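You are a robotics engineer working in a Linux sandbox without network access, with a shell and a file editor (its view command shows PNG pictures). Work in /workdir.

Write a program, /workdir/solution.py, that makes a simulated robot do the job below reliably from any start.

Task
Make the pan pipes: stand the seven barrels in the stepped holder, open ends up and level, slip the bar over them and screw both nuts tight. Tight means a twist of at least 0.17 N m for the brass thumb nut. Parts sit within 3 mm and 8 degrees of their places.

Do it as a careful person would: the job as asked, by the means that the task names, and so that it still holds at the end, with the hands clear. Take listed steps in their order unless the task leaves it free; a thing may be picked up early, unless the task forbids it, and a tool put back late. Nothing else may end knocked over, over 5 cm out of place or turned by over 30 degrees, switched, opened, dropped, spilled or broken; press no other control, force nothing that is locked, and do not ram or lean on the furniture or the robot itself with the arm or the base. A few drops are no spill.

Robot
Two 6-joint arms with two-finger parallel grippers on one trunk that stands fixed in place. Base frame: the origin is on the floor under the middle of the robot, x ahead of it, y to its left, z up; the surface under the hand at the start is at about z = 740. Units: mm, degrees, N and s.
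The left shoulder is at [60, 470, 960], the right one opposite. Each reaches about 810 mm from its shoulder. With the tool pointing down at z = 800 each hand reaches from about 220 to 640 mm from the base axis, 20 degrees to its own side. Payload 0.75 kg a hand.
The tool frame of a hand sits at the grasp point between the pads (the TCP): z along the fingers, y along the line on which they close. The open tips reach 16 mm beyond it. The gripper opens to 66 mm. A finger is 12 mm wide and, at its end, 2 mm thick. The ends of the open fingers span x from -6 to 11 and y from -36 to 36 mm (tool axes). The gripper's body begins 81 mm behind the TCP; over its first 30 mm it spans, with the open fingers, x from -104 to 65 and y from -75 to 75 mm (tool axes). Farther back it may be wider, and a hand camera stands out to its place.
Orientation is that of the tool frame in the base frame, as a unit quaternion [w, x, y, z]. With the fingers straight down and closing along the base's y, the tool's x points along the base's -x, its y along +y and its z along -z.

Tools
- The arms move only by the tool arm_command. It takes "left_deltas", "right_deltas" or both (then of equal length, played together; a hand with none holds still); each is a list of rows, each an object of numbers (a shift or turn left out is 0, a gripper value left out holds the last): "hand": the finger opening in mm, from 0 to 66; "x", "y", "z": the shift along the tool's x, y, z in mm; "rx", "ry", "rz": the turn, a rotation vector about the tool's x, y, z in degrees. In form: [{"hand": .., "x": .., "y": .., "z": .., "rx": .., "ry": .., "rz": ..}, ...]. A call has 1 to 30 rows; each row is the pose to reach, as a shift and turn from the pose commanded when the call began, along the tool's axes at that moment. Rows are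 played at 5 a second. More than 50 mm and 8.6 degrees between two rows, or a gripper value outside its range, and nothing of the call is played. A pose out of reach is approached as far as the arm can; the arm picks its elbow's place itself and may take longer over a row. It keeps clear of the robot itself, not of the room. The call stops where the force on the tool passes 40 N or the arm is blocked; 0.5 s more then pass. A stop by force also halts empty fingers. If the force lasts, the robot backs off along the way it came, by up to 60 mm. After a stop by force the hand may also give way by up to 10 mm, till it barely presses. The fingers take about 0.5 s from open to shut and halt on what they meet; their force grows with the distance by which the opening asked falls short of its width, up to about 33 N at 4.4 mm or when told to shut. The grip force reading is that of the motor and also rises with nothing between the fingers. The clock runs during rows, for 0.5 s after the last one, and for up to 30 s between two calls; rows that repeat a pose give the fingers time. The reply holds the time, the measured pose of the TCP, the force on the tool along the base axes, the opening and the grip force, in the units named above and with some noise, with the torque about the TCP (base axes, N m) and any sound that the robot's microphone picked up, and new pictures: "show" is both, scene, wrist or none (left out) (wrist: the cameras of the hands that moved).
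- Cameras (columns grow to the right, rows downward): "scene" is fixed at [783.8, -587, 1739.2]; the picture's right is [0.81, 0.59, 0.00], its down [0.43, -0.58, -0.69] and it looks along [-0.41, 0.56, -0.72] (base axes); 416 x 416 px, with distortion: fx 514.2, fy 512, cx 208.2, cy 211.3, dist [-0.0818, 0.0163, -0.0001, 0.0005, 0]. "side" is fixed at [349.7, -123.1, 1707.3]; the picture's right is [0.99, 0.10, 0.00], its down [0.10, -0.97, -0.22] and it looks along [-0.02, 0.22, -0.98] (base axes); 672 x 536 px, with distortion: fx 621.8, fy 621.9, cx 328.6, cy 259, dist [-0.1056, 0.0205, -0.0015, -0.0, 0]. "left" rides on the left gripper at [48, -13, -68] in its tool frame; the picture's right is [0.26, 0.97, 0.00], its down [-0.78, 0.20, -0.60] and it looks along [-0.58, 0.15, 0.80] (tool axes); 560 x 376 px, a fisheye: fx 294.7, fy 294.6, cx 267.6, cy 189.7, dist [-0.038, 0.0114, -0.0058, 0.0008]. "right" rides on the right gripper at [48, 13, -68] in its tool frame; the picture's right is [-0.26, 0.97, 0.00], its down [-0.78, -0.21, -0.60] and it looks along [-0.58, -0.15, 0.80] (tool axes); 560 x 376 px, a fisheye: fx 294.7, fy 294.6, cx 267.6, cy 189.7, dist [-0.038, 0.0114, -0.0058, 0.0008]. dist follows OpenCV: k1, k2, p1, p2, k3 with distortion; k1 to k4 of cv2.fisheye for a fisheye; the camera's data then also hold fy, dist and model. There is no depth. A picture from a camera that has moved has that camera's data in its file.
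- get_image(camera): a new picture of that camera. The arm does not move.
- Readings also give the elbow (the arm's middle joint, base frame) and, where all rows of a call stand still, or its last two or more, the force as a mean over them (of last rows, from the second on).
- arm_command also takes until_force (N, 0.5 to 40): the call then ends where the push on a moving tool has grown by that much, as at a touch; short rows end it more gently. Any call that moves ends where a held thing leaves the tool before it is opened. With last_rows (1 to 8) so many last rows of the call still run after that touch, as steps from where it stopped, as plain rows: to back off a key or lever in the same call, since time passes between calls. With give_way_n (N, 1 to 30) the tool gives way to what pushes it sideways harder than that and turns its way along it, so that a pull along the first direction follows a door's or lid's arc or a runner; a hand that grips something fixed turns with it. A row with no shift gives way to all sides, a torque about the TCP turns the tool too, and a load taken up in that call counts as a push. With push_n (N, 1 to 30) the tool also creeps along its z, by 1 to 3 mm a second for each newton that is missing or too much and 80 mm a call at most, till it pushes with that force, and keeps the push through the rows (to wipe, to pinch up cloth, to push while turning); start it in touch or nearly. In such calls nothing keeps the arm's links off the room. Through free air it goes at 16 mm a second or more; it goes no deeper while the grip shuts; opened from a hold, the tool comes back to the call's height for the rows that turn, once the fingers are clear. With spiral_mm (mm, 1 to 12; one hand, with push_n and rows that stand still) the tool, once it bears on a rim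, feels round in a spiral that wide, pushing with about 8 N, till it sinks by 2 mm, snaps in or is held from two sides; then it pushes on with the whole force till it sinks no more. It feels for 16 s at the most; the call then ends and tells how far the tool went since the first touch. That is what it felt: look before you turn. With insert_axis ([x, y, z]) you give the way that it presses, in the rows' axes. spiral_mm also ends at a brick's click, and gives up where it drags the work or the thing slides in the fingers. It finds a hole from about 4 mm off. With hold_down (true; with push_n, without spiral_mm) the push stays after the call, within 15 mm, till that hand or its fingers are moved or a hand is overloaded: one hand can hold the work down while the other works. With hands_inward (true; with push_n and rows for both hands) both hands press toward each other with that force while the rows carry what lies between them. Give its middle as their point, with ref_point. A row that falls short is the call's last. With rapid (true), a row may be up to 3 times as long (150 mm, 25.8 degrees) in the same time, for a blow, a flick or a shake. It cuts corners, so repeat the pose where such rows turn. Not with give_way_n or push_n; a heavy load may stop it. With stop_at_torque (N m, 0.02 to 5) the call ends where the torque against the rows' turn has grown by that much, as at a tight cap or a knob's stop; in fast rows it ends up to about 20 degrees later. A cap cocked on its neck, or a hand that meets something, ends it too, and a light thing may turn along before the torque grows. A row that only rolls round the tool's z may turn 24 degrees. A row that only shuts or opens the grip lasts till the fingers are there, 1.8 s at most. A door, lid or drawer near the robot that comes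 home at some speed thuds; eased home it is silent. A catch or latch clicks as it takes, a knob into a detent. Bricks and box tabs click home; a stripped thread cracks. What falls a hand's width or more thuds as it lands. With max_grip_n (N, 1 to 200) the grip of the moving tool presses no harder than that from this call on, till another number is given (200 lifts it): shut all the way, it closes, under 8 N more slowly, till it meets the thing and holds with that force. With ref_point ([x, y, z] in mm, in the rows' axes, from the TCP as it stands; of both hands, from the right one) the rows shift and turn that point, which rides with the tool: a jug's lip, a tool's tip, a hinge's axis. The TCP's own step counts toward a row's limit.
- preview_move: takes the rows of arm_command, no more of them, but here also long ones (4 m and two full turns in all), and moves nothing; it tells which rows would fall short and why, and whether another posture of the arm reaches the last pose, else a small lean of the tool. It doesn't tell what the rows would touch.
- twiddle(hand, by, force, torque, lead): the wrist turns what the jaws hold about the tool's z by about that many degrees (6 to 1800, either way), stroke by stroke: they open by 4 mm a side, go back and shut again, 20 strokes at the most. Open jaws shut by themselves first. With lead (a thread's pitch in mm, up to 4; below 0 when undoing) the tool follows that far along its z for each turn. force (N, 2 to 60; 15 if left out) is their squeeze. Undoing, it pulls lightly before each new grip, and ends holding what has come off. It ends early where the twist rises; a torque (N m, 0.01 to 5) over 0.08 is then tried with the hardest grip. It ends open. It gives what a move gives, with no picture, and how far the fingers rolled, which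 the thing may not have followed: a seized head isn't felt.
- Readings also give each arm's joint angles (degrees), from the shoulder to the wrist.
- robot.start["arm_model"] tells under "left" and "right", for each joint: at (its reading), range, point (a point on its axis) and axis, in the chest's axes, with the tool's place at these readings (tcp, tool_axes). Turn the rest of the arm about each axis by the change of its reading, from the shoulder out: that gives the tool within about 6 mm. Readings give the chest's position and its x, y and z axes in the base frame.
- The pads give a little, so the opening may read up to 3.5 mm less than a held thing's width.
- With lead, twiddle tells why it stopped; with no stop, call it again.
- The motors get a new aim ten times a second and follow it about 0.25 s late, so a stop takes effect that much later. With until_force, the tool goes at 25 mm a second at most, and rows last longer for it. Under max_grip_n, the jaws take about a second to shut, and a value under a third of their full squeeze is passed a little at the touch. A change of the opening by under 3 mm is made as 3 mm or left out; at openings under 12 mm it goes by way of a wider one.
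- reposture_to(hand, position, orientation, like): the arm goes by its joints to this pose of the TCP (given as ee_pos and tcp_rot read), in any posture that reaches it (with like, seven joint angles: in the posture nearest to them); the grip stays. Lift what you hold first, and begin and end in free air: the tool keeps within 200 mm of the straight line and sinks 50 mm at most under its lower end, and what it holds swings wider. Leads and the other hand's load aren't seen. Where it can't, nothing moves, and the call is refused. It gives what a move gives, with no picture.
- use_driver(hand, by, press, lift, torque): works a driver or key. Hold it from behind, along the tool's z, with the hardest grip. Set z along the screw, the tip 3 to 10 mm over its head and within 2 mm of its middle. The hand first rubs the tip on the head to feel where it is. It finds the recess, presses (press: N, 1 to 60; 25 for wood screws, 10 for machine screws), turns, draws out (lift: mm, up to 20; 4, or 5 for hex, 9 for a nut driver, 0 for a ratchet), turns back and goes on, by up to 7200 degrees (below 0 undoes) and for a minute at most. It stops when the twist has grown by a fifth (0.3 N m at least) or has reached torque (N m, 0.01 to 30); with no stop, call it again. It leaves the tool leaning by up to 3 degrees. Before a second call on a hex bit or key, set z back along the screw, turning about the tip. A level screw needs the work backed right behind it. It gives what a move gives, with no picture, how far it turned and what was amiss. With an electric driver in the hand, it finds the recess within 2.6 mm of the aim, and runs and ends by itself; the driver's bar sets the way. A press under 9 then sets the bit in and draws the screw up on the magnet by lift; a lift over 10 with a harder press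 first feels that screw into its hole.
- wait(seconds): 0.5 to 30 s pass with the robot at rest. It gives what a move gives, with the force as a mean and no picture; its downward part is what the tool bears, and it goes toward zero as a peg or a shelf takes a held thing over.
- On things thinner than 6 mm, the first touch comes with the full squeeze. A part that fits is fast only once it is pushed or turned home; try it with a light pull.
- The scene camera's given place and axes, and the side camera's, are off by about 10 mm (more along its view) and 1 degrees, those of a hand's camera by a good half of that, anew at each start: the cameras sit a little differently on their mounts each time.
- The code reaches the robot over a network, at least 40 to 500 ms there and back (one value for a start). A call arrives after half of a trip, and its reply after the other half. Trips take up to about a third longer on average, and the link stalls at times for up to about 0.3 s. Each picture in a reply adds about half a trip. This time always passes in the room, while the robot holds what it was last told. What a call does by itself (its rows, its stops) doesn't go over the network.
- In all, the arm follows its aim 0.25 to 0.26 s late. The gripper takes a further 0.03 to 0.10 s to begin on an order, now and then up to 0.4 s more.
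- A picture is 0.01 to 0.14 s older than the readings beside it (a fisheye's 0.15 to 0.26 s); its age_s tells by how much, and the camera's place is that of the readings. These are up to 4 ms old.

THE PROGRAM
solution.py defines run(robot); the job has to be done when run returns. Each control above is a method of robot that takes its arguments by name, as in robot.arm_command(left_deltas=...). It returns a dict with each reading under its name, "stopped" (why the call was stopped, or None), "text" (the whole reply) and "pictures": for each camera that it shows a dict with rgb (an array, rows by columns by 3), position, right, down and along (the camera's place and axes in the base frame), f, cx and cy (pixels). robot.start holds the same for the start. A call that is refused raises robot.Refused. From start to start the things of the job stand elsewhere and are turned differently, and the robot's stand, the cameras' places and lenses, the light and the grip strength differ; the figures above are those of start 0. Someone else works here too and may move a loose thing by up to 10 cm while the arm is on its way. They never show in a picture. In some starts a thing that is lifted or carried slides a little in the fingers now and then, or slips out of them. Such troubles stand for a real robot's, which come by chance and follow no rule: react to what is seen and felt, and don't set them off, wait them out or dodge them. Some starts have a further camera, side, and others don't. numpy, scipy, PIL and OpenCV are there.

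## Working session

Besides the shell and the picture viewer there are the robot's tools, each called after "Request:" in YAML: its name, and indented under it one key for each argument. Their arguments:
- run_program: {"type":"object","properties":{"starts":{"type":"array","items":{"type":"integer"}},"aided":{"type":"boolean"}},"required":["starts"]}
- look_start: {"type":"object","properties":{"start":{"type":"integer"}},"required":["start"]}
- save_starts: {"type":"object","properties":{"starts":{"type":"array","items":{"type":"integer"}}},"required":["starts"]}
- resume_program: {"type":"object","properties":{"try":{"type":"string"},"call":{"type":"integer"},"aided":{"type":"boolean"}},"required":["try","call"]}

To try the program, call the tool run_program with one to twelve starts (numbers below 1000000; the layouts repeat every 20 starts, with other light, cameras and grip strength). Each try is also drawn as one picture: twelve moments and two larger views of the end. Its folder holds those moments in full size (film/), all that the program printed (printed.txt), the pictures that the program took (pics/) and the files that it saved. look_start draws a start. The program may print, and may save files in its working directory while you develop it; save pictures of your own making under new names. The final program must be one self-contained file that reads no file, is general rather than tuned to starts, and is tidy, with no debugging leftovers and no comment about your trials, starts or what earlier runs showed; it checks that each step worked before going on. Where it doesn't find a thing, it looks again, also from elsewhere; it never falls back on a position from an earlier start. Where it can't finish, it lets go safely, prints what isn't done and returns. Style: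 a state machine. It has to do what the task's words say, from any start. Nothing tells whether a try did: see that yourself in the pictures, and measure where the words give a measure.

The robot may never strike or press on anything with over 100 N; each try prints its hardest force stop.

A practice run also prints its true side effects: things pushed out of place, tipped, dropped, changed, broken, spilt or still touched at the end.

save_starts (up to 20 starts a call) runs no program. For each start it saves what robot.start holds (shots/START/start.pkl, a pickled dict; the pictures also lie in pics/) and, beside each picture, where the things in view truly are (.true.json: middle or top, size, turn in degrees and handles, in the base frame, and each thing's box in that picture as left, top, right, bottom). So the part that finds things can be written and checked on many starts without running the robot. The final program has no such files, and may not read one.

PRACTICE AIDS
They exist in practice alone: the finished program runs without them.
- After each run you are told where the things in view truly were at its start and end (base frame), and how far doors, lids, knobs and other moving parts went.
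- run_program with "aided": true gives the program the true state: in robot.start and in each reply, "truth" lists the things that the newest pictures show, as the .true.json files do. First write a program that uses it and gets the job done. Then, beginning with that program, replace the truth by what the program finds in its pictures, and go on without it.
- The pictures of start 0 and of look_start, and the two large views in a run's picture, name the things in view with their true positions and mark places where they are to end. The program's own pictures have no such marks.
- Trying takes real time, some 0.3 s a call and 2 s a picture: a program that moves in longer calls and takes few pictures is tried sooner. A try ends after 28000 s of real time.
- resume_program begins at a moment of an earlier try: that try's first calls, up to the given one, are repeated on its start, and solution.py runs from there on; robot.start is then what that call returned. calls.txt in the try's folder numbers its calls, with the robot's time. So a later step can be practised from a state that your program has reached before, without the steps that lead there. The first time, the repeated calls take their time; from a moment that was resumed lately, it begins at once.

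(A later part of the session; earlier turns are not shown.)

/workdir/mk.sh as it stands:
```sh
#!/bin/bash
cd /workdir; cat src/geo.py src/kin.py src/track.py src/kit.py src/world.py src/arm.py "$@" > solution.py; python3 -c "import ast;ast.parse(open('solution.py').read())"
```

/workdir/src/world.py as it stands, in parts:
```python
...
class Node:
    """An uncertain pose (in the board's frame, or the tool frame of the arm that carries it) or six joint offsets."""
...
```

Request:
run_program:
  starts: [5]

```text
start 5: the program crashed; ended at 0 s after 0 calls; force stops 0; side effects: none; picture: runs/011_start5/film.png
truly, at the start (base frame, mm): red felt pen barrel middle [408.0, 205.0, 806.0], turned -90.0 degrees; orange felt pen barrel middle [348.0, -145.0, 800.0], turned -90.0 degrees; yellow felt pen barrel middle [408.0, -115.0, 794.0], turned -90.0 degrees; green felt pen barrel middle [408.0, 265.0, 792.0], turned -90.0 degrees; blue felt pen barrel middle [288.0, 175.0, 788.0], turned -90.0 degrees; purple felt pen barrel middle [348.0, 235.0, 784.0], turned -90.0 degrees; pink felt pen barrel middle [408.0, -175.0, 780.0], turned -90.0 degrees; slotted brown bar middle [298.0, 25.0, 763.0], turned -90.0 degrees; brass thumb nut middle [291.0, 245.0, 758.0], turned -12.0 degrees; brass thumb nut middle [308.0, -203.0, 758.0], turned 36.0 degrees; stepped pipe holder middle [393.0, 45.0, 806.0], turned -90.0 degrees; pan pipes kit board middle [348.0, 45.0, 758.0], turned -90.0 degrees
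truly, at the end (base frame, mm): red felt pen barrel middle [408.0, 205.0, 806.0], turned -90.0 degrees; orange felt pen barrel middle [348.0, -145.0, 800.0], turned -90.0 degrees; yellow felt pen barrel middle [408.0, -115.0, 794.0], turned -90.0 degrees; green felt pen barrel middle [408.0, 265.0, 792.0], turned -90.0 degrees; blue felt pen barrel middle [288.0, 175.0, 788.0], turned -90.0 degrees; purple felt pen barrel middle [348.0, 235.0, 784.0], turned -90.0 degrees; pink felt pen barrel middle [408.0, -175.0, 780.0], turned -90.0 degrees; slotted brown bar middle [298.0, 25.0, 763.0], turned -90.0 degrees; brass thumb nut middle [291.0, 245.0, 758.0], turned -12.0 degrees; brass thumb nut middle [308.0, -203.0, 758.0], turned 36.0 degrees; stepped pipe holder middle [393.0, 45.0, 806.0], turned -90.0 degrees; pan pipes kit board middle [348.0, 45.0, 758.0], turned -90.0 degrees
Traceback (most recent call last):
  File "solution.py", line 797, in run
    w,arms=setup(robot,('left',)); a=arms['left']; name='green'; depth=18; hole='orange'
           ~~~~~^^^^^^^^^^^^^^^^^
  File "solution.py", line 782, in setup
    for s,a in arms.items(): acquire(w,a)
                             ~~~~~~~^^^^^
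  File "solution.py", line 775, in acquire
    w.snap(arm,arm.view,['fingers'],grid(a,a,np.arange(-21,22,3),[0],[0],[0])); print(w.observe(arm,arm.view,['fingers'],4))
                                                                                      ~~~~~~~~~^^^^^^^^^^^^^^^^^^^^^^^^^^^^
  File "solution.py", line 764, in observe2
    b=pickle.dumps((s,arm)); r=_obs2(s,arm,view,wanted,rounds)
_pickle.PicklingError: Can't pickle <class '<run_path>.World'>: import of module '<run_path>' failed
```

```bash
cd /workdir; cat runs/011_start5/printed.txt | cut -c1-200 | sed 's/bar:.*green/green/;s/ holder:.*//' | tail -n +9
```

```text
  File "solution.py", line 782, in setup
    for s,a in arms.items(): acquire(w,a)
                             ~~~~~~~^^^^^
  File "solution.py", line 775, in acquire
    w.snap(arm,arm.view,['fingers'],grid(a,a,np.arange(-21,22,3),[0],[0],[0])); print(w.observe(arm,arm.view,['fingers'],4))
                                                                                      ~~~~~~~~~^^^^^^^^^^^^^^^^^^^^^^^^^^^^
  File "solution.py", line 764, in observe2
    b=pickle.dumps((s,arm)); r=_obs2(s,arm,view,wanted,rounds)
_pickle.PicklingError: Can't pickle <class '<run_path>.World'>: import of module '<run_path>' failed
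```

```bash
cd /workdir; cat >> exp/dev.py <<'E'
import sys
def _register():
    for c in [v for v in globals().values() if isinstance(v,type) and v.__module__==__name__]:
        c.__module__='__main__'; setattr(sys.modules['__main__'],c.__name__,c)
_register()
Node.__getstate__=lambda s:{k:v for k,v in vars(s).items() if k!='solids'}
E
./mk.sh exp/dev.py exp/setup.py exp/t2.py
```

```text
(no output)
```

Request:
run_program:
  starts: [5]

```text
start 5: the program ran to its end; ended at 220 s after 99 calls; force stops 0; side effects: pipe green is still touched; picture: runs/012_start5/film.png
truly, at the start (base frame, mm): red felt pen barrel middle [408.0, 205.0, 806.0], turned -90.0 degrees; orange felt pen barrel middle [348.0, -145.0, 800.0], turned -90.0 degrees; yellow felt pen barrel middle [408.0, -115.0, 794.0], turned -90.0 degrees; green felt pen barrel middle [408.0, 265.0, 792.0], turned -90.0 degrees; blue felt pen barrel middle [288.0, 175.0, 788.0], turned -90.0 degrees; purple felt pen barrel middle [348.0, 235.0, 784.0], turned -90.0 degrees; pink felt pen barrel middle [408.0, -175.0, 780.0], turned -90.0 degrees; slotted brown bar middle [298.0, 25.0, 763.0], turned -90.0 degrees; brass thumb nut middle [291.0, 245.0, 758.0], turned -12.0 degrees; brass thumb nut middle [308.0, -203.0, 758.0], turned 36.0 degrees; stepped pipe holder middle [393.0, 45.0, 806.0], turned -90.0 degrees; pan pipes kit board middle [348.0, 45.0, 758.0], turned -90.0 degrees
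truly, at the end (base frame, mm): red felt pen barrel middle [408.0, 205.0, 806.0], turned -90.0 degrees; orange felt pen barrel middle [348.0, -145.0, 800.0], turned -90.0 degrees; yellow felt pen barrel middle [408.0, -115.0, 794.0], turned -90.0 degrees; green felt pen barrel middle [395.0, 92.0, 847.0], turned -99.0 degrees; blue felt pen barrel middle [288.0, 175.0, 788.0], turned -90.0 degrees; purple felt pen barrel middle [348.0, 235.0, 784.0], turned -90.0 degrees; pink felt pen barrel middle [408.0, -175.0, 780.0], turned -90.0 degrees; slotted brown bar middle [298.0, 25.0, 763.0], turned -90.0 degrees; brass thumb nut middle [291.0, 245.0, 758.0], turned -12.0 degrees; brass thumb nut middle [308.0, -203.0, 758.0], turned 36.0 degrees; stepped pipe holder middle [393.0, 45.0, 806.0], turned -90.0 degrees; pan pipes kit board middle [348.0, 45.0, 758.0], turned -90.0 degrees
3 ] tip [ 0.74  1.53 11.31]
    7 [0.32 2.03 7.28]
    2 [-0.6   2.34  1.6 ]
    d 3 [-0.07  1.08 -0.53] [0.5, -0.9, 2.9]
    d 3 [-0.2   0.2  -3.06] [0.6, -1.7, 3.0]
    d 5 [-0.38  0.38 -7.99] [2.0, -1.9, 2.8]
OFF (0, -1.8)
  look 81 left 0.1s d [-0.11 -0.19 -0.13] [-0.03  0.   -0.06] board:222/0.94 fingers:79/0.97 green:91/0.88 holder:299/0.96 purple:4/1.00 red:64/0.94 
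  in hand [ 5.92  0.14 79.37] z[ -1.88  -0.25 -57.27] holder [45.17  0.37 -0.06] z[-0.33  0.14 57.3 ] tip [ 0.1  -1.17 11.34]
    7 [-0.64 -1.14  4.89]
    2 [-0.06 -2.16  2.43]
    d 3 [ 0.24 -2.45  0.19] [1.9, -0.5, 3.6]
    d 3 [ 0.8  -2.28 -0.48] [0.9, 0.3, 5.2]
    d 5 [-0.01 -2.07 -8.47] [1.2, -0.8, 1.4]
OFF (2.5, 0)
  look 89 left 0.1s d [0.42 0.69 0.54] [-0.04 -0.11  0.01] board:219/0.93 fingers:78/0.95 green:94/0.89 holder:304/0.94 purple:2/1.00 red:64/0.95 
  in hand [ 5.96  0.21 79.29] z[ -1.89  -0.3  -57.27] holder [45.25 -0.26 -0.07] z[-0.34  0.11 57.3 ] tip [ 0.94  1.13 12.16]
    7 [1.01 3.09 5.28]
    2 [2.37 1.64 1.13]
   !stopped 92 stopped in row 2 (left hand): it sank and bears again, or is held from two sides; the commanded pose is now the measured one
   spiral [  3.84  -2.28 -25.29] 0.006, -0.149, 0.989, 0.008]
right_force: [1.0, 0.2, 0.7]
right_mean force: [-0.01, -0.05, 0.04]
right_moment: [-0.02, -0.02, 0.01]
right_grip_width: 66.0
right_grip_force: 0.1
right_joint angles: [46.0, -21.8, 0.0, 115.6, 0.3, 85.2, 28.9]
right_elbow: [20.8, -509.9, 1261.1]
left joints allow a turn about the tool's z of: [200.0, -140.0]
the left tool went since the first touch: [0.1, 0.5, -24.6]
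 
stopped in row 2 (left hand): it sank and bears again, or is held from two sides; the commanded pose is now the measured one
OFF (0, 2.5)
  look 95 left 0.1s d [-0.15 -0.67 -0.63] [0.05 0.12 0.02] board:222/0.91 fingers:79/0.96 green:85/0.86 holder:290/0.93 purple:4/1.00 red:66/0.94 
  in hand [ 9.42  0.59 79.  ] z[ -4.69  -0.59 -57.1 ] holder [44.76 -0.02 -0.07] z[-0.37  0.12 57.3 ] tip [-2.55  3.09 11.73]
    7 [-2.97  3.83  2.81]
    2 [-0.37  2.31  1.69]
   spiral [  2.45   0.09 -26.21] t: [0.006, -0.149, 0.989, 0.008]
right_force: [0.5, 0.0, 1.0]
right_mean force: [-0.01, 0.03, 0.0]
right_moment: [-0.06, 0.04, 0.01]
right_grip_width: 66.0
right_grip_force: 0.0
right_joint angles: [46.0, -21.8, 0.0, 115.6, 0.3, 85.2, 28.9]
right_elbow: [20.8, -509.9, 1261.1]
left joints allow a turn about the tool's z of: [200.0, -140.0]
the left tool went since the first touch: [0.4, 1.9, -0.8]
 , 1.0]]
```

```bash
cd /workdir; cat runs/012_start5/printed.txt | cut -c1-300 | sed 's/bar:.*green/green/;s/ holder:.*//' | tail -n +9 | tr -s ' '
```

```text
 look 7 left 0.1s d [ 0.69 -1.07 0.37] [ 0.03 -0.08 0.01] board:199/0.92 fingers:126/1.00 green:75/0.88
 err [ 0.07 -0.63 0.04]
 err [-0.15 -0.47 0.69]
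 in hand [ 3.33 0. 80.02] z[ 0.66 -0.2 -57.3 ]
 look 13 left 0.1s d [-0.1 -0.13 -0.54] [ 0.03 0.01 -0.01] board:191/0.80 fingers:81/0.98 green:92/0.77
 in hand [ 2.57 0.07 79.48] z[ 0.78 -0.26 -57.29]
OFF (0, 0)
 look 17 left 0.1s d [-0.13 0.38 -0.35] [ 0.01 0.05 -0.08] board:225/0.84 fingers:80/0.99 green:86/0.93
 in hand [ 2.75 0.22 79.42] z[ 0.66 -0.36 -57.3 ] holder [44.82 -0.19 0. ] z[-0.15 0.08 57.3 ] tip [-0.17 2.05 12.79]
 7 [1.28 0.43 7.57]
 2 [0.74 0.81 1.58]
 d 3 [ 1.28 -0.07 0.23] [0.5, -1.1, 2.2]
 d 3 [ 0.38 -0.59 -3.48] [0.4, 0.2, 2.6]
 d 5 [ 0.43 -0.47 -7.55] [0.9, 0.4, 3.6]
OFF (1, 0)
 look 25 left 0.1s d [-0.1 -0.04 0. ] [-0.01 -0.04 -0.02] board:223/0.89 fingers:80/0.97 green:65/0.83
 in hand [ 2.77 0.17 79.39] z[ 0.67 -0.29 -57.3 ] holder [45.12 -0.25 0. ] z[-0.18 0.08 57.3 ] tip [-1.15 -0.6 10.95]
 7 [ 0.23 -0.6 5.92]
 2 [0.69 0.58 2.49]
 d 3 [ 0.7 1.02 -0.36] [-0.3, -0.8, 2.7]
 d 3 [ 0.37 0.21 -4.91] [-1.5, 0.5, 1.2]
 d 5 [ 0.42 0.11 -7.97] [-0.2, 0.3, 1.5]
OFF (-1, 0)
 look 33 left 0.1s d [-0.06 -0.23 0.16] [ 0.05 0.02 -0.03] board:223/0.92 fingers:80/0.99 green:69/0.84
 in hand [ 2.77 0.08 79.39] z[ 0.67 -0.21 -57.3 ] holder [45.24 0.09 0. ] z[-0.21 0.1 57.3 ] tip [-1.58 -1.01 10.85]
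 7 [-1.98 -0.28 6.96]
 2 [-1.49 -0.13 2.39]
 d 3 [-0.82 -0.37 -0.66] [0.3, -0.4, 3.0]
 d 3 [-0.37 -0.06 -4.14] [0.5, 0.3, 1.4]
 d 5 [-0.15 -0.09 -8.31] [0.6, -1.5, 2.2]
OFF (0, 1)
 look 41 left 0.1s d [ 0.16 0.17 -0.12] [-0.07 -0.02 0.08] board:229/0.91 fingers:79/1.00 green:87/0.92
 in hand [ 2.78 0.05 79.38] z[ 0.68 -0.17 -57.3 ] holder [45.16 0.19 0. ] z[-0.23 0.13 57.3 ] tip [-0.11 1.84 10.18]
 7 [0.57 1.05 7.58]
 2 [0.74 0.84 2.78]
 d 3 [ 0.5 0.67 -0.35] [-1.1, -0.1, 2.5]
 d 3 [ 0.49 0.19 -3.02] [1.0, -0.5, 1.6]
 d 5 [ 0.04 0.06 -8.38] [0.5, -0.9, 2.6]
OFF (0, -1)
 look 49 left 0.1s d [-0.01 0.22 -0.04] [ 0.07 0.03 -0.07] board:229/0.94 fingers:80/0.99 green:79/0.76
 in hand [ 2.81 -0.02 79.38] z[ 0.65 -0.12 -57.3 ] holder [44.95 0.27 -0.02] z[-0.27 0.15 57.3 ] tip [-3.13 -0.95 9.68]
 7 [-1.9 1.21 4.63]
 2 [ 0.89 -0.74 2.33]
 d 3 [ 1.03 -1.24 -0.05] [-3.5, 3.2, 0.8]
 d 3 [ 1.2 -1.65 -0.21] [-0.7, 1.7, 4.9]
 d 5 [ 3.9 -3.31 -0.63] [-0.8, 1.2, 7.7]
OFF (1.8, 0)
 look 57 left 0.1s d [-0.18 -0.32 -0.22] [-0.07 -0.05 -0.05] board:231/0.84 fingers:79/0.99 green:81/0.53
 in hand [ 5.76 0.22 79.32] z[ -1.73 -0.31 -57.27] holder [44.99 0.26 -0.02] z[-0.29 0.15 57.3 ] tip [ 0.43 -0.38 13.62]
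 7 [1.93 0.27 6.6 ]
 2 [1.74 0.59 0.59]
 d 3 [ 1.56 -0.11 -0.24] [-0.8, 0.2, 4.4]
 d 3 [ 1.29 -0.5 -4.25] [-1.0, -0.7, 3.2]
 d 5 [ 1.04 -0.65 -9.19] [-1.0, 0.7, 2.3]
OFF (-1.8, 0)
 look 65 left 0.1s d [0.03 0.13 0.18] [ 0.04 -0. 0.04] board:228/0.94 fingers:79/0.96 green:74/0.80
 in hand [ 6.36 0.34 79.3 ] z[ -2.2 -0.4 -57.26] holder [45.31 0.31 -0.04] z[-0.29 0.13 57.3 ] tip [-2.54 -0.11 12.22]
 7 [-2.83 0.14 7.85]
 2 [-1.43 0.63 1.77]
 d 3 [-0.7 0.44 -0.21] [0.3, -0.1, 1.4]
 d 3 [-0.57 0.18 -3.45] [-0.2, -0.8, 1.8]
 d 5 [-0.36 0.14 -8.69] [0.8, -2.1, 1.8]
OFF (0, 1.8)
 look 73 left 0.1s d [ 0.07 -0.04 0.02] [-0.03 -0.01 0.02] board:224/0.92 fingers:76/0.96 green:93/0.90
 in hand [ 6.3 0.28 79.3 ] z[ -2.15 -0.36 -57.26] holder [45.25 0.34 -0.05] z[-0.31 0.12 57.3 ] tip [ 0.74 1.53 11.31]
 7 [0.32 2.03 7.28]
 2 [-0.6 2.34 1.6 ]
 d 3 [-0.07 1.08 -0.53] [0.5, -0.9, 2.9]
 d 3 [-0.2 0.2 -3.06] [0.6, -1.7, 3.0]
 d 5 [-0.38 0.38 -7.99] [2.0, -1.9, 2.8]
OFF (0, -1.8)
 look 81 left 0.1s d [-0.11 -0.19 -0.13] [-0.03 0. -0.06] board:222/0.94 fingers:79/0.97 green:91/0.88
 in hand [ 5.92 0.14 79.37] z[ -1.88 -0.25 -57.27] holder [45.17 0.37 -0.06] z[-0.33 0.14 57.3 ] tip [ 0.1 -1.17 11.34]
 7 [-0.64 -1.14 4.89]
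 2 [-0.06 -2.16 2.43]
 d 3 [ 0.24 -2.45 0.19] [1.9, -0.5, 3.6]
 d 3 [ 0.8 -2.28 -0.48] [0.9, 0.3, 5.2]
 d 5 [-0.01 -2.07 -8.47] [1.2, -0.8, 1.4]
OFF (2.5, 0)
 look 89 left 0.1s d [0.42 0.69 0.54] [-0.04 -0.11 0.01] board:219/0.93 fingers:78/0.95 green:94/0.89
 in hand [ 5.96 0.21 79.29] z[ -1.89 -0.3 -57.27] holder [45.25 -0.26 -0.07] z[-0.34 0.11 57.3 ] tip [ 0.94 1.13 12.16]
 7 [1.01 3.09 5.28]
 2 [2.37 1.64 1.13]
 !stopped 92 stopped in row 2 (left hand): it sank and bears again, or is held from two sides; the commanded pose is now the measured one
 spiral [ 3.84 -2.28 -25.29] 0.006, -0.149, 0.989, 0.008]
right_force: [1.0, 0.2, 0.7]
right_mean force: [-0.01, -0.05, 0.04]
right_moment: [-0.02, -0.02, 0.01]
right_grip_width: 66.0
right_grip_force: 0.1
right_joint angles: [46.0, -21.8, 0.0, 115.6, 0.3, 85.2, 28.9]
right_elbow: [20.8, -509.9, 1261.1]
left joints allow a turn about the tool's z of: [200.0, -140.0]
the left tool went since the first touch: [0.1, 0.5, -24.6]
 
stopped in row 2 (left hand): it sank and bears again, or is held from two sides; the commanded pose is now the measured one
OFF (0, 2.5)
 look 95 left 0.1s d [-0.15 -0.67 -0.63] [0.05 0.12 0.02] board:222/0.91 fingers:79/0.96 green:85/0.86
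 in hand [ 9.42 0.59 79. ] z[ -4.69 -0.59 -57.1 ] holder [44.76 -0.02 -0.07] z[-0.37 0.12 57.3 ] tip [-2.55 3.09 11.73]
 7 [-2.97 3.83 2.81]
 2 [-0.37 2.31 1.69]
 spiral [ 2.45 0.09 -26.21] t: [0.006, -0.149, 0.989, 0.008]
right_force: [0.5, 0.0, 1.0]
right_mean force: [-0.01, 0.03, 0.0]
right_moment: [-0.06, 0.04, 0.01]
right_grip_width: 66.0
right_grip_force: 0.0
right_joint angles: [46.0, -21.8, 0.0, 115.6, 0.3, 85.2, 28.9]
right_elbow: [20.8, -509.9, 1261.1]
left joints allow a turn about the tool's z of: [200.0, -140.0]
the left tool went since the first touch: [0.4, 1.9, -0.8]
 , 1.0]]
```

```bash
cd /workdir && ls && ls runs exp src && cat mk.sh && cat src/geo.py src/kin.py
```

```text
dump.py
exp
mk.sh
old
pics
runs
shots
solution.py
src
start0
tmp
up.py
v
exp:
a1.py
a2.py
a3.py
a4.py
a5.py
a6.py
ba0.py
ba1.pkl
ba1.py
balib.py
base.py
bf.py
bf2.py
dev.py
e1.py
e2.py
e3.py
e4.py
e5.py
e6.py
e7.py
g0.py
k0.py
k1.py
lib.py
model.py
mounts.pkl
replay.py
setup.py
t1.py
t2.py
tb.py
views.pkl
views2.pkl

runs:
002_start0
003_start5
003_start6
003_start7
004_start5
005_start1
005_start10
005_start2
005_start8
006_start1
007_start1
008_start3
009_start3
010_start3
011_start5
012_start5

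src:
arm.py
geo.py
kin.py
kit.py
track.py
world.py
#!/bin/bash
cd /workdir; cat src/geo.py src/kin.py src/track.py src/kit.py src/world.py src/arm.py "$@" > solution.py; python3 -c "import ast;ast.parse(open('solution.py').read())"
import itertools
import math

import cv2
import numpy as np
from scipy.spatial.transform import Rotation

DEG = math.pi / 180
UP = np.array([0, 0, 1.0])


# ---------------------------------------------------------------- geometry

def unit(v):
    v = np.asarray(v, float)
    return v / np.maximum(np.linalg.norm(v, axis=-1, keepdims=True), 1e-12)


def rot(vector):
    return Rotation.from_rotvec(vector).as_matrix()


def rotvec(matrix):
    return Rotation.from_matrix(matrix).as_rotvec()


def frame(turn=None, place=(0, 0, 0)):
    pose = np.eye(4)
    pose[:3, 3] = place
    if turn is not None:
        pose[:3, :3] = turn
    return pose


def shifted(x=0.0, y=0.0, z=0.0):
    return frame(None, (x, y, z))


def yawed(angle, place=(0, 0, 0)):
    return frame(rot([0, 0, angle]), place)


def squared_up(axes, place):
    u, _, vt = np.linalg.svd(np.array(axes, float).T)
    return frame(u @ vt, place)


def inv(pose):
    return frame(pose[:3, :3].T, -pose[:3, :3].T @ pose[:3, 3])


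def apply(pose, points):
    return np.asarray(points, float) @ pose[:3, :3].T + pose[:3, 3]


def twist(step):
    return frame(rot(step[3:]), step[:3])


def adjoint(pose):
    turn = pose[:3, :3]
    return np.block([[turn, np.cross(pose[:3, 3], turn.T).T], [0 * turn, turn]])


def difference(a, b):
    """Shift and turn that lead from pose a to pose b, in the axes that both are given in."""
    return np.r_[b[:3, 3] - a[:3, 3], rotvec(b[:3, :3] @ a[:3, :3].T)]


def line(a, b, pace, turn=3 * DEG):
    """Evenly spaced poses from a (left out) to b."""
    way = difference(a, b)
    count = max(1, math.ceil(np.linalg.norm(way[:3]) / pace), math.ceil(np.linalg.norm(way[3:]) / turn))
    return [frame(rot(way[3:] * k / count) @ a[:3, :3], a[:3, 3] + way[:3] * k / count) for k in range(1, count + 1)]


def tilt_of(pose):
    return math.acos(np.clip(pose[2, 2], -1, 1))


class View:
    """One picture with its lens."""

    def __init__(self, picture):
        self.rgb = np.asarray(picture['rgb'], np.float32)
        self.focus = np.array([picture['f'], picture.get('fy', picture['f'])])
        self.centre = np.array([picture['cx'], picture['cy']])
        self.k = np.array(picture.get('dist', [0] * 5), float)
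        self.fisheye = picture.get('model') == 'fisheye'
        self.given = squared_up([picture['right'], picture['down'], picture['along']], picture['position'])

    def bend(self, s):
        return 1 + s * (self.k[0] + s * (self.k[1] + s * (self.k[2] + s * self.k[3])))

    def project(self, p):
        if self.fisheye:
            r = np.maximum(np.hypot(p[..., 0], p[..., 1]), 1e-9)
            angle = np.arctan2(r, p[..., 2])
            return p[..., :2] * (angle * self.bend(angle ** 2) / r)[..., None] * self.focus + self.centre
        k, x, y = self.k, p[..., 0] / p[..., 2], p[..., 1] / p[..., 2]
        s = x * x + y * y
        g = 1 + s * (k[0] + s * (k[1] + s * k[4]))
        bent = [x * g + 2 * k[2] * x * y + k[3] * (s + 2 * x * x), y * g + k[2] * (s + 2 * y * y) + 2 * k[3] * x * y]
        return np.stack(bent, -1) * self.focus + self.centre

    def rays(self, pixels):
        q = (np.asarray(pixels, float) - self.centre) / self.focus
        if self.fisheye:
            angle = r = np.maximum(np.linalg.norm(q, axis=-1), 1e-9)
            for _ in range(6):
                angle = r / self.bend(angle ** 2)
            return np.concatenate([q * (np.sin(angle) / r)[..., None], np.cos(angle)[..., None]], -1)
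        p = np.concatenate([q, np.ones(q.shape[:-1] + (1,))], -1)
        for _ in range(6):
            p[..., :2] += q - (self.project(p) - self.centre) / self.focus
        return unit(p)

    def sees(self, p):
        pixels, size = self.project(p), np.array(self.rgb.shape[1::-1])
        inside = (pixels > 5).all(-1) & (pixels < size - 6).all(-1)
        return inside & (p[..., 2] > 5) & (unit(p)[..., 2] > (.56 if self.fisheye else .7))


class Chain:
    """Kinematics of one arm in the base frame."""

    def __init__(self, model, chest):
        self.used = [i for i, axis in enumerate(model['axis']) if np.linalg.norm(axis) > .5]
        self.zero = np.radians(model['at'])[self.used]
        self.limits = np.radians(model['range'])[self.used]
        self.axes = unit(np.array(model['axis'])[self.used])
        self.points = np.array(model['point'])[self.used] + chest
        self.tool = squared_up(model['tool_axes'], np.array(model['tcp']) + chest)
        self.shoulder, self.wrist = self.points[1], apply(inv(self.tool), self.points[4])

    def forward(self, q):
        """The tool's pose and its Jacobian."""
        turn, place, axes, points = np.eye(3), np.zeros(3), [], []
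        for step, axis, point in zip(rot(self.axes * (q - self.zero)[:, None]), self.axes, self.points):
            axes.append(turn @ axis)
            points.append(turn @ point + place)
            turn = turn @ step
            place = points[-1] - turn @ point
        pose = frame(turn, place) @ self.tool
        return pose, np.vstack([np.cross(axes, pose[:3, 3] - points).T, np.transpose(axes)])

    def stretch(self, pose):
        return np.linalg.norm(apply(pose, self.wrist) - self.shoulder)

    def solve(self, goal, q):
        for _ in range(25):
            pose, jacobian = self.forward(q)
            error = difference(pose, goal)
            if abs(error[:3]).max() < 2e-3 and abs(error[3:]).max() < 2e-5:
                return q
            step = np.linalg.solve(jacobian, error)
            q = q + step * min(1, .5 / abs(step).max())
        return None
```

```bash
cd /workdir && cat src/track.py src/kit.py
```

```text
# ---------------------------------------------------------------- finding modelled edges in pictures

PAINT = {'table': (190, 188, 150), 'board': (85, 115, 130), 'ply': (160, 152, 112), 'block': (130, 108, 76),
         'bar': (140, 112, 85), 'hole': (38, 34, 22), 'steel': (150, 155, 160), 'label': (205, 215, 212),
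         'finger': (42, 46, 44), 'brass': (150, 128, 35), 'pink': (165, 110, 138), 'purple': (100, 72, 140),
         'blue': (55, 85, 160), 'green': (60, 130, 75), 'yellow': (160, 148, 55), 'orange': (165, 105, 55),
         'red': (140, 65, 55)}
PAINTS = list(PAINT)
SHADES = np.log(np.array(list(PAINT.values()), float) + 8)
GLOSSY = PAINTS.index('pink')


class Solid:
    """A convex piece: a prism given by the corners of its two ends, or a cylinder along z."""

    def __init__(self, paint, corners=None, centre=None, radius=0, half=0, traced=True):
        self.paint, self.traced = PAINTS.index(paint), traced
        self.round = corners is None
        if self.round:
            self.centre, self.radius, self.half = np.array(centre, float), radius, half
            self.reach = math.hypot(radius, half)
            turns = np.arange(16) * math.pi / 8
            self.corners = self.centre + [(radius * math.cos(a), radius * math.sin(a), z)
                                          for z in (-half, half) for a in turns]
            return
        self.corners = np.array(corners, float)
        self.centre = self.corners.mean(0)
        self.reach = np.linalg.norm(self.corners - self.centre, axis=1).max()
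        n = len(self.corners) // 2
        ring = [(i, (i + 1) % n) for i in range(n)]
        self.links = np.array(ring + [(a + n, b + n) for a, b in ring] + [(i, i + n) for i in range(n)])
        a, b, c = self.corners[np.array([(0, 1, 2), (n, n + 1, n + 2)] + [(i, j, j + n) for i, j in ring]).T]
        normals = unit(np.cross(b - a, c - a))
        self.normals = normals * np.sign(((a - self.centre) * normals).sum(1))[:, None]
        self.offsets = (a * self.normals).sum(1)

    def hit(self, eye, rays):
        """Distance at which each ray enters the solid; inf where it misses."""
        if self.round:
            o = eye - self.centre
            a = np.maximum((rays[:, :2] ** 2).sum(1), 1e-12)
            b = rays[:, :2] @ o[:2]
            disc = b * b - a * (o[:2] @ o[:2] - self.radius ** 2)
            root = np.sqrt(np.maximum(disc, 0))
            caps = (np.array([-self.half, self.half]) - o[2]) / (rays[:, 2:] + 1e-12)
            near = np.maximum((-b - root) / a, caps.min(1))
            far = np.where(disc > 0, np.minimum((-b + root) / a, caps.max(1)), -np.inf)
        else:
            slope = rays @ self.normals.T + 1e-12
            at = (self.offsets - self.normals @ eye) / slope
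            near, far = np.where(slope < 0, at, -np.inf).max(1), np.where(slope > 0, at, np.inf).min(1)
        return np.where((near < far) & (near > 0), near, np.inf)

    def outline(self, eye, pitch):
        """Points and directions along the edges, about pitch radians apart as seen from eye.

        The sheen of a glossy tube blurs its flanks inward, so these points are numbered in opposite pairs.
        """
        step = max(pitch * np.linalg.norm(self.centre - eye), .5)
        points, tangents, pairs, ends = [], [], [], []
        if self.round:
            n = max(12, int(4 * math.pi * self.radius / step))
            turns = (np.arange(n) + .5) * 2 * math.pi / n
            ring = np.stack([np.cos(turns), np.sin(turns), 0 * turns], 1)
            for z in [self.half] if self.half < .1 else [self.half, -self.half]:
                points.append(self.centre + ring * self.radius + [0, 0, z])
                tangents.append(np.cross(UP, ring))
                pairs.append(np.zeros(n, int))
            o = eye - self.centre
            if math.hypot(o[0], o[1]) > self.radius * 1.05 and self.half >= .1:
                for side in (-1, 1):
                    a = math.atan2(o[1], o[0]) + side * math.acos(self.radius / math.hypot(o[0], o[1]))
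                    p = self.centre + self.radius * np.array([math.cos(a), math.sin(a), 0])
                    ends.append((p - UP * self.half, p + UP * self.half))
        else:
            ends = self.corners[self.links]
        for a, b in ends:
            n = max(1, min(48, int(np.linalg.norm(b - a) / step + 1e-6)))
            points.append(a + ((np.arange(n) + .5) / n)[:, None] * (b - a))
            tangents.append(np.tile(unit(b - a), (n, 1)))
            pairs.append(np.arange(1, n + 1) * (self.paint >= GLOSSY))
        return np.vstack(points), np.vstack(tangents), np.concatenate(pairs)


def box(paint, xs, ys, zs, traced=True):
    ring = [(xs[0], ys[0]), (xs[1], ys[0]), (xs[1], ys[1]), (xs[0], ys[1])]
    return Solid(paint, [(x, y, z) for z in zs for x, y in ring], traced=traced)


def cylinder(paint, x, y, zs, radius, traced=True):
    return Solid(paint, centre=(x, y, (zs[0] + zs[1]) / 2), radius=radius, half=(zs[1] - zs[0]) / 2, traced=traced)


def opening(x, y, z, radius, traced=True):
    return cylinder('hole', x, y, (z - .03, z + .03), radius, traced)


def cast(parts, rays):
    """Depth, paint and part index of the first thing on each camera ray. A part is (pose in the camera, solids)."""
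    depth, paint, owner = np.full(len(rays), np.inf), np.zeros(len(rays), int), np.full(len(rays), -1)
    for index, (pose, solids) in enumerate(parts):
        eye, local = inv(pose)[:3, 3], rays @ pose[:3, :3]
        for solid in solids:
            way = solid.centre - eye
            gap = way @ way - solid.reach ** 2
            near = np.flatnonzero(local @ way > math.sqrt(gap)) if gap > 0 else np.arange(len(rays))
            if len(near):
                at = solid.hit(eye, local[near])
                first = at < depth[near]
                near = near[first]
                depth[near], paint[near], owner[near] = at[first], solid.paint, index
    return depth, paint, owner


def sample(image, pixels):
    if not pixels.size:
        return np.zeros(pixels.shape[:-1] + image.shape[2:])
    flat = pixels.reshape(len(pixels), -1, 2).astype(np.float32)
    values = cv2.remap(image, flat[..., 0], flat[..., 1], cv2.INTER_LINEAR, borderMode=cv2.BORDER_REPLICATE)
    return values.reshape(pixels.shape[:-1] + image.shape[2:])


class Edges:
    """Visible edge points of some parts, with the colour step to be expected across each."""

    def __init__(self, view, parts, wanted, pitch):
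        found = [(np.zeros((0, 3)), np.zeros((0, 3)), np.zeros(0, int), np.zeros(0, int))]
        for index in wanted:
            pose, solids = parts[index]
            for solid in solids:
                if solid.traced:
                    p, t, pair = solid.outline(inv(pose)[:3, 3], pitch)
                    found.append((apply(pose, p), t @ pose[:3, :3].T, np.full(len(p), index),
                                  np.where(pair, pair + 50 * index, 0)))
        self.point, tangent, self.owner, self.pair = (np.concatenate(a) for a in zip(*found))
        self.pixel = view.project(self.point)
        self.normal = unit(view.project(self.point + tangent * .1) - self.pixel)[:, ::-1] * [1, -1]
        self.keep(view.sees(self.point))
        self.keep(cast(parts, unit(self.point))[0] > np.linalg.norm(self.point, axis=1) - 1.5)
        across = self.pixel[:, None] + self.normal[:, None] * np.array([-3, -.6, .6, 3])[:, None]
        _, paint, owner = (a.reshape(-1, 4) for a in cast(parts, view.rays(across.reshape(-1, 2))))
        self.paints = paint[:, 1:3]
        self.dark = np.isin(self.paints, [PAINTS.index('hole'), PAINTS.index('finger')]).any(1) & (self.pair == 0)
        step = SHADES[paint[:, 1]] - SHADES[paint[:, 2]]
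        self.weights = unit(step - np.where(self.dark, 0, .85 + .15 * (self.pair > 0))[:, None] * step.mean(1)[:, None])
        self.contrast = (step * self.weights).sum(1)
        outer, outer_owner = paint[:, [0, 3]], owner[:, [0, 3]]
        rim = (outer == PAINTS.index('hole')) & (outer_owner == owner[:, 1:3]) & (self.paints >= GLOSSY)
        clean = ((outer == self.paints) | rim).all(1)
        own = (owner[:, 1:3] == self.owner[:, None]).any(1)
        self.keep(clean & own & (self.contrast > .2) & (paint != PAINTS.index('steel')).all(1))
        self.keep((self.pair == 0) | (np.bincount(self.pair, minlength=1)[self.pair] == 2))

    def keep(self, which):
        for name, values in vars(self).items():
            setattr(self, name, values[which])

    def paired(self, values):
        """These values, with those of each pair of points replaced by their mean."""
        sums = np.zeros((self.pair.max() + 1,) + values.shape[1:])
        np.add.at(sums, self.pair, values)
        return np.where((self.pair > 0).reshape((-1,) + (1,) * (values.ndim - 1)), sums[self.pair] / 2, values)

    def search(self, view, reach):
        """Offset along each normal of the matching step within about reach pixels, and whether there is one."""
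        soft = self.pair > 0
        reach = reach + 1.5 * soft
        steps = np.arange(-math.ceil(reach.max()) - 4, math.ceil(reach.max()) + 4.01, .5)
        lines = self.pixel[:, None] + self.normal[:, None] * steps[:, None]
        side = self.normal[:, None, ::-1] * [1.3, -1.3]
        colours = sum(sample(view.rgb, lines + k * side) for k in (-1, 0, 1)) / 3
        shade = (np.log(colours + 8) * self.weights[:, None]).sum(2)
        drop = np.where(soft[:, None], shade[:, 3:-13] - shade[:, 13:-3], shade[:, 5:-11] - shade[:, 11:-5])
        drop /= self.contrast[:, None]
        rows, away = np.arange(len(drop)), abs(steps[8:-8]) / reach[:, None]
        best = (np.minimum(drop, 1 + .1 * drop) * np.exp(-.35 * away ** 2) * (away <= 1)).argmax(1)
        found = (drop[rows, best] > .25) & (abs(steps[best + 8]) < reach - .5)
        near = colours[rows[:, None], best[:, None] + np.arange(17)]
        change = near[:, 2:4].sum(1) - near[:, -4:-2].sum(1)
        mix = (near * (change - soft[:, None] * change.mean(1, keepdims=True))[:, None]).sum(2)
        slope = (mix[:, :-2] - mix[:, 2:]) * (abs(np.arange(-7, 8)) <= 5 + 2 * soft[:, None])
        slope = np.maximum(slope - .4 * slope.max(1, keepdims=True), 0) + 1e-9
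        offset = steps[best + 8] + slope @ np.arange(-3.5, 3.6, .5) / slope.sum(1)
        return self.paired(offset), self.paired(found * 1.0) == 1

    def slopes(self, view):
        """How each point's offset along its normal changes with a shift and turn in the camera's frame."""
        moved = view.project(self.point[:, None] + np.eye(3) * .01) - self.pixel[:, None]
        slopes = (moved * self.normal[:, None]).sum(2) / .01
        return self.paired(np.hstack([slopes, np.cross(self.point, slopes)]))

    def best_of(self, view, steps):
        """Of some shifts and turns in the camera's frame, the one that lays the edges best on the picture."""
        shade, scores = cv2.GaussianBlur(np.log(view.rgb + 8), (0, 0), 2), []
        for some in np.array_split(steps, len(steps) // 400 + 1):
            pixels = view.project(self.point @ rot(some[:, 3:]).transpose(0, 2, 1) + some[:, None, :3])
            drop = sample(shade, pixels - self.normal * 4) - sample(shade, pixels + self.normal * 4)
            scores.append(np.clip((drop * self.weights).sum(2) / self.contrast, -.6, .6).mean(1))
        return steps[np.concatenate(scores).argmax()]


TABLE_Z = 740.0
BOARD_TOP, BOARD_HALF = 11.0, (110, 260)
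BARRELS = {'pink': (58.3, 60, -220), 'purple': (65.4, 0, 190), 'blue': (73.4, -60, 130), 'green': (82.4, 60, 220),
           'yellow': (87.3, 60, -160), 'orange': (98.0, 0, -190), 'red': (110.0, 60, 160)}
BARREL_RADIUS, SOCKET_TOP = 6.0, 29.0
HOLDER_AT, BAR_AT = (45, 0, 0), (-50, -20, 19)
HOLE_PITCH, STEP_PLUS_LENGTH, POST_TOP, STUD_TOP, STUD_Y = 17.0, 155.7, 102.0, 122.0, 88.0
BAR_THICK, NUT_HEIGHT, NUT_COLLAR, NUT_RADIUS = 8.0, 14.0, 4.0, 12.0


def hole_mouth(name):
    return np.array([0, (list(BARRELS).index(name) - 3) * HOLE_PITCH, STEP_PLUS_LENGTH - BARRELS[name][0]])


def board_solids():
    (x, y), top = BOARD_HALF, BOARD_TOP
    solids = [box('board', (-x, x), (-y, y), (top - .5, top)),
              box('table', (.1 - x, x - .1), (.1 - y, y - .1), (0, top - .5), False),
              box('label', (-105.3, -90.9), (-55, 55), (top, top + .2)),
              box('block', (19.6, 70.4), (-11.8, 11.8), (top, 36))]
    for s in (-1, 1):
        solids += [box('block', (19.6, 70.4), (s * 70.7, s * 112.4), (top, 36)),
                   box('block', (-69.8, -30.2), (s * 70 - 23.7, s * 70 - 16.3), (top, 19))]
    return solids + [box('block', (x - 13.4, x + 13.4), (y - 13.4, y + 13.4), (top, SOCKET_TOP))
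                     for _, x, y in BARRELS.values()]


def holder_solids():
    solids = []
    for s in (-1, 1):
        solids += [box('ply', (-13, 13), (s * 59.6, s * 99.9), (BOARD_TOP, POST_TOP)),
                   cylinder('steel', 0, s * STUD_Y, (POST_TOP, STUD_TOP), 3, False)]
    for name in BARRELS:
        _, y, z = hole_mouth(name)
        solids += [box('ply', (-13, 13), (y - HOLE_PITCH / 2, y + HOLE_PITCH / 2), (BOARD_TOP, z)), opening(0, y, z, 6.2)]
    return solids


def bar_solids():
    solids = []
    for s in (-1, 1):
        solids += [box('bar', (-13.8, 13.8), (s * 60.2, s * 99.8), (0, BAR_THICK)),
                   box('bar', (s * 7.5, s * 13.8), (-60.2, 60.2), (0, BAR_THICK)),
                   opening(0, s * STUD_Y, BAR_THICK, 3.6)]
    return solids


def barrel_solids(name):
    length = BARRELS[name][0]
    return [cylinder(name, 0, 0, (0, length), BARREL_RADIUS - .1), opening(0, 0, length, 4.7, False)]


def nut_solids():
    return [cylinder('brass', 0, 0, (NUT_COLLAR, NUT_HEIGHT), NUT_RADIUS), cylinder('brass', 0, 0, (0, NUT_COLLAR), 6.5),
            opening(0, 0, NUT_HEIGHT, 3), opening(0, 0, 0, 3, False)]


def finger_solids(width):
    """The fingertips, and unpainted blocks that hide what lies behind the knuckles."""
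    rings = {15.4: ((-1.4, -.06), (8.6, -.06), (8.6, 1.55), (-1.4, 1.55)),
             -25: ((-16, 4.07), (10.8, 4.07), (16.2, 20.5), (-16, 20.5))}
    solids = []
    for s in (-1, 1):
        solids += [Solid('finger', [(x, s * (width / 2 + y), z) for z, ring in rings.items() for x, y in ring]),
                   box('steel', (-30, 22), (s * (width / 2 + 16), s * (width / 2 + 50)), (-22, -75), False),
                   box('steel', (-30, 12), (s * (width / 2 + 3), s * (width / 2 + 24)), (-23, -75), False)]
    return solids


def board_guesses(view):
    """The two likeliest poses of the board in the base frame, from its blue outline in one picture."""
    cell, centre, half = 8.0, np.array([420.0, 50.0]), 75
    grid = np.stack(np.meshgrid(*[np.arange(-half, half + 1) * cell] * 2), -1)
    shade = cv2.GaussianBlur(np.log(view.rgb + 8), (0, 0), 1)
    blue = shade[..., 2] - shade[..., 0]
    x, y = np.meshgrid(np.arange(-18, 19) * cell, np.arange(-37, 38) * cell)
    outside = np.maximum(abs(x) - BOARD_HALF[0], abs(y) - BOARD_HALF[1])
    inner, outer = (outside < -6) & (outside > -30), (outside > 6) & (outside < 30)
    pattern = (inner / inner.sum() - outer / outer.sum()).astype(np.float32)
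    best = (-np.inf,)
    for angle in np.radians(np.arange(-90, 90, 3)):
        plane = yawed(angle, [*centre, TABLE_Z + BOARD_TOP])
        points = apply(inv(view.given) @ plane, np.dstack([grid, 0 * grid[..., 0]]))
        seen = view.sees(points)
        values = sample(blue, view.project(points))
        if seen.sum() < 200:
            continue
        flat = np.clip(values - np.percentile(values[seen], 15) - .3, -.25, .25) * seen
        _, score, _, (i, j) = cv2.minMaxLoc(cv2.matchTemplate(flat.astype(np.float32), pattern, cv2.TM_CCORR))
        if score > best[0]:
            best = (score, plane @ frame(None, [*grid[j + 37, i + 18], -BOARD_TOP]))
    return [best[1], best[1] @ yawed(math.pi)] if len(best) > 1 else []
```

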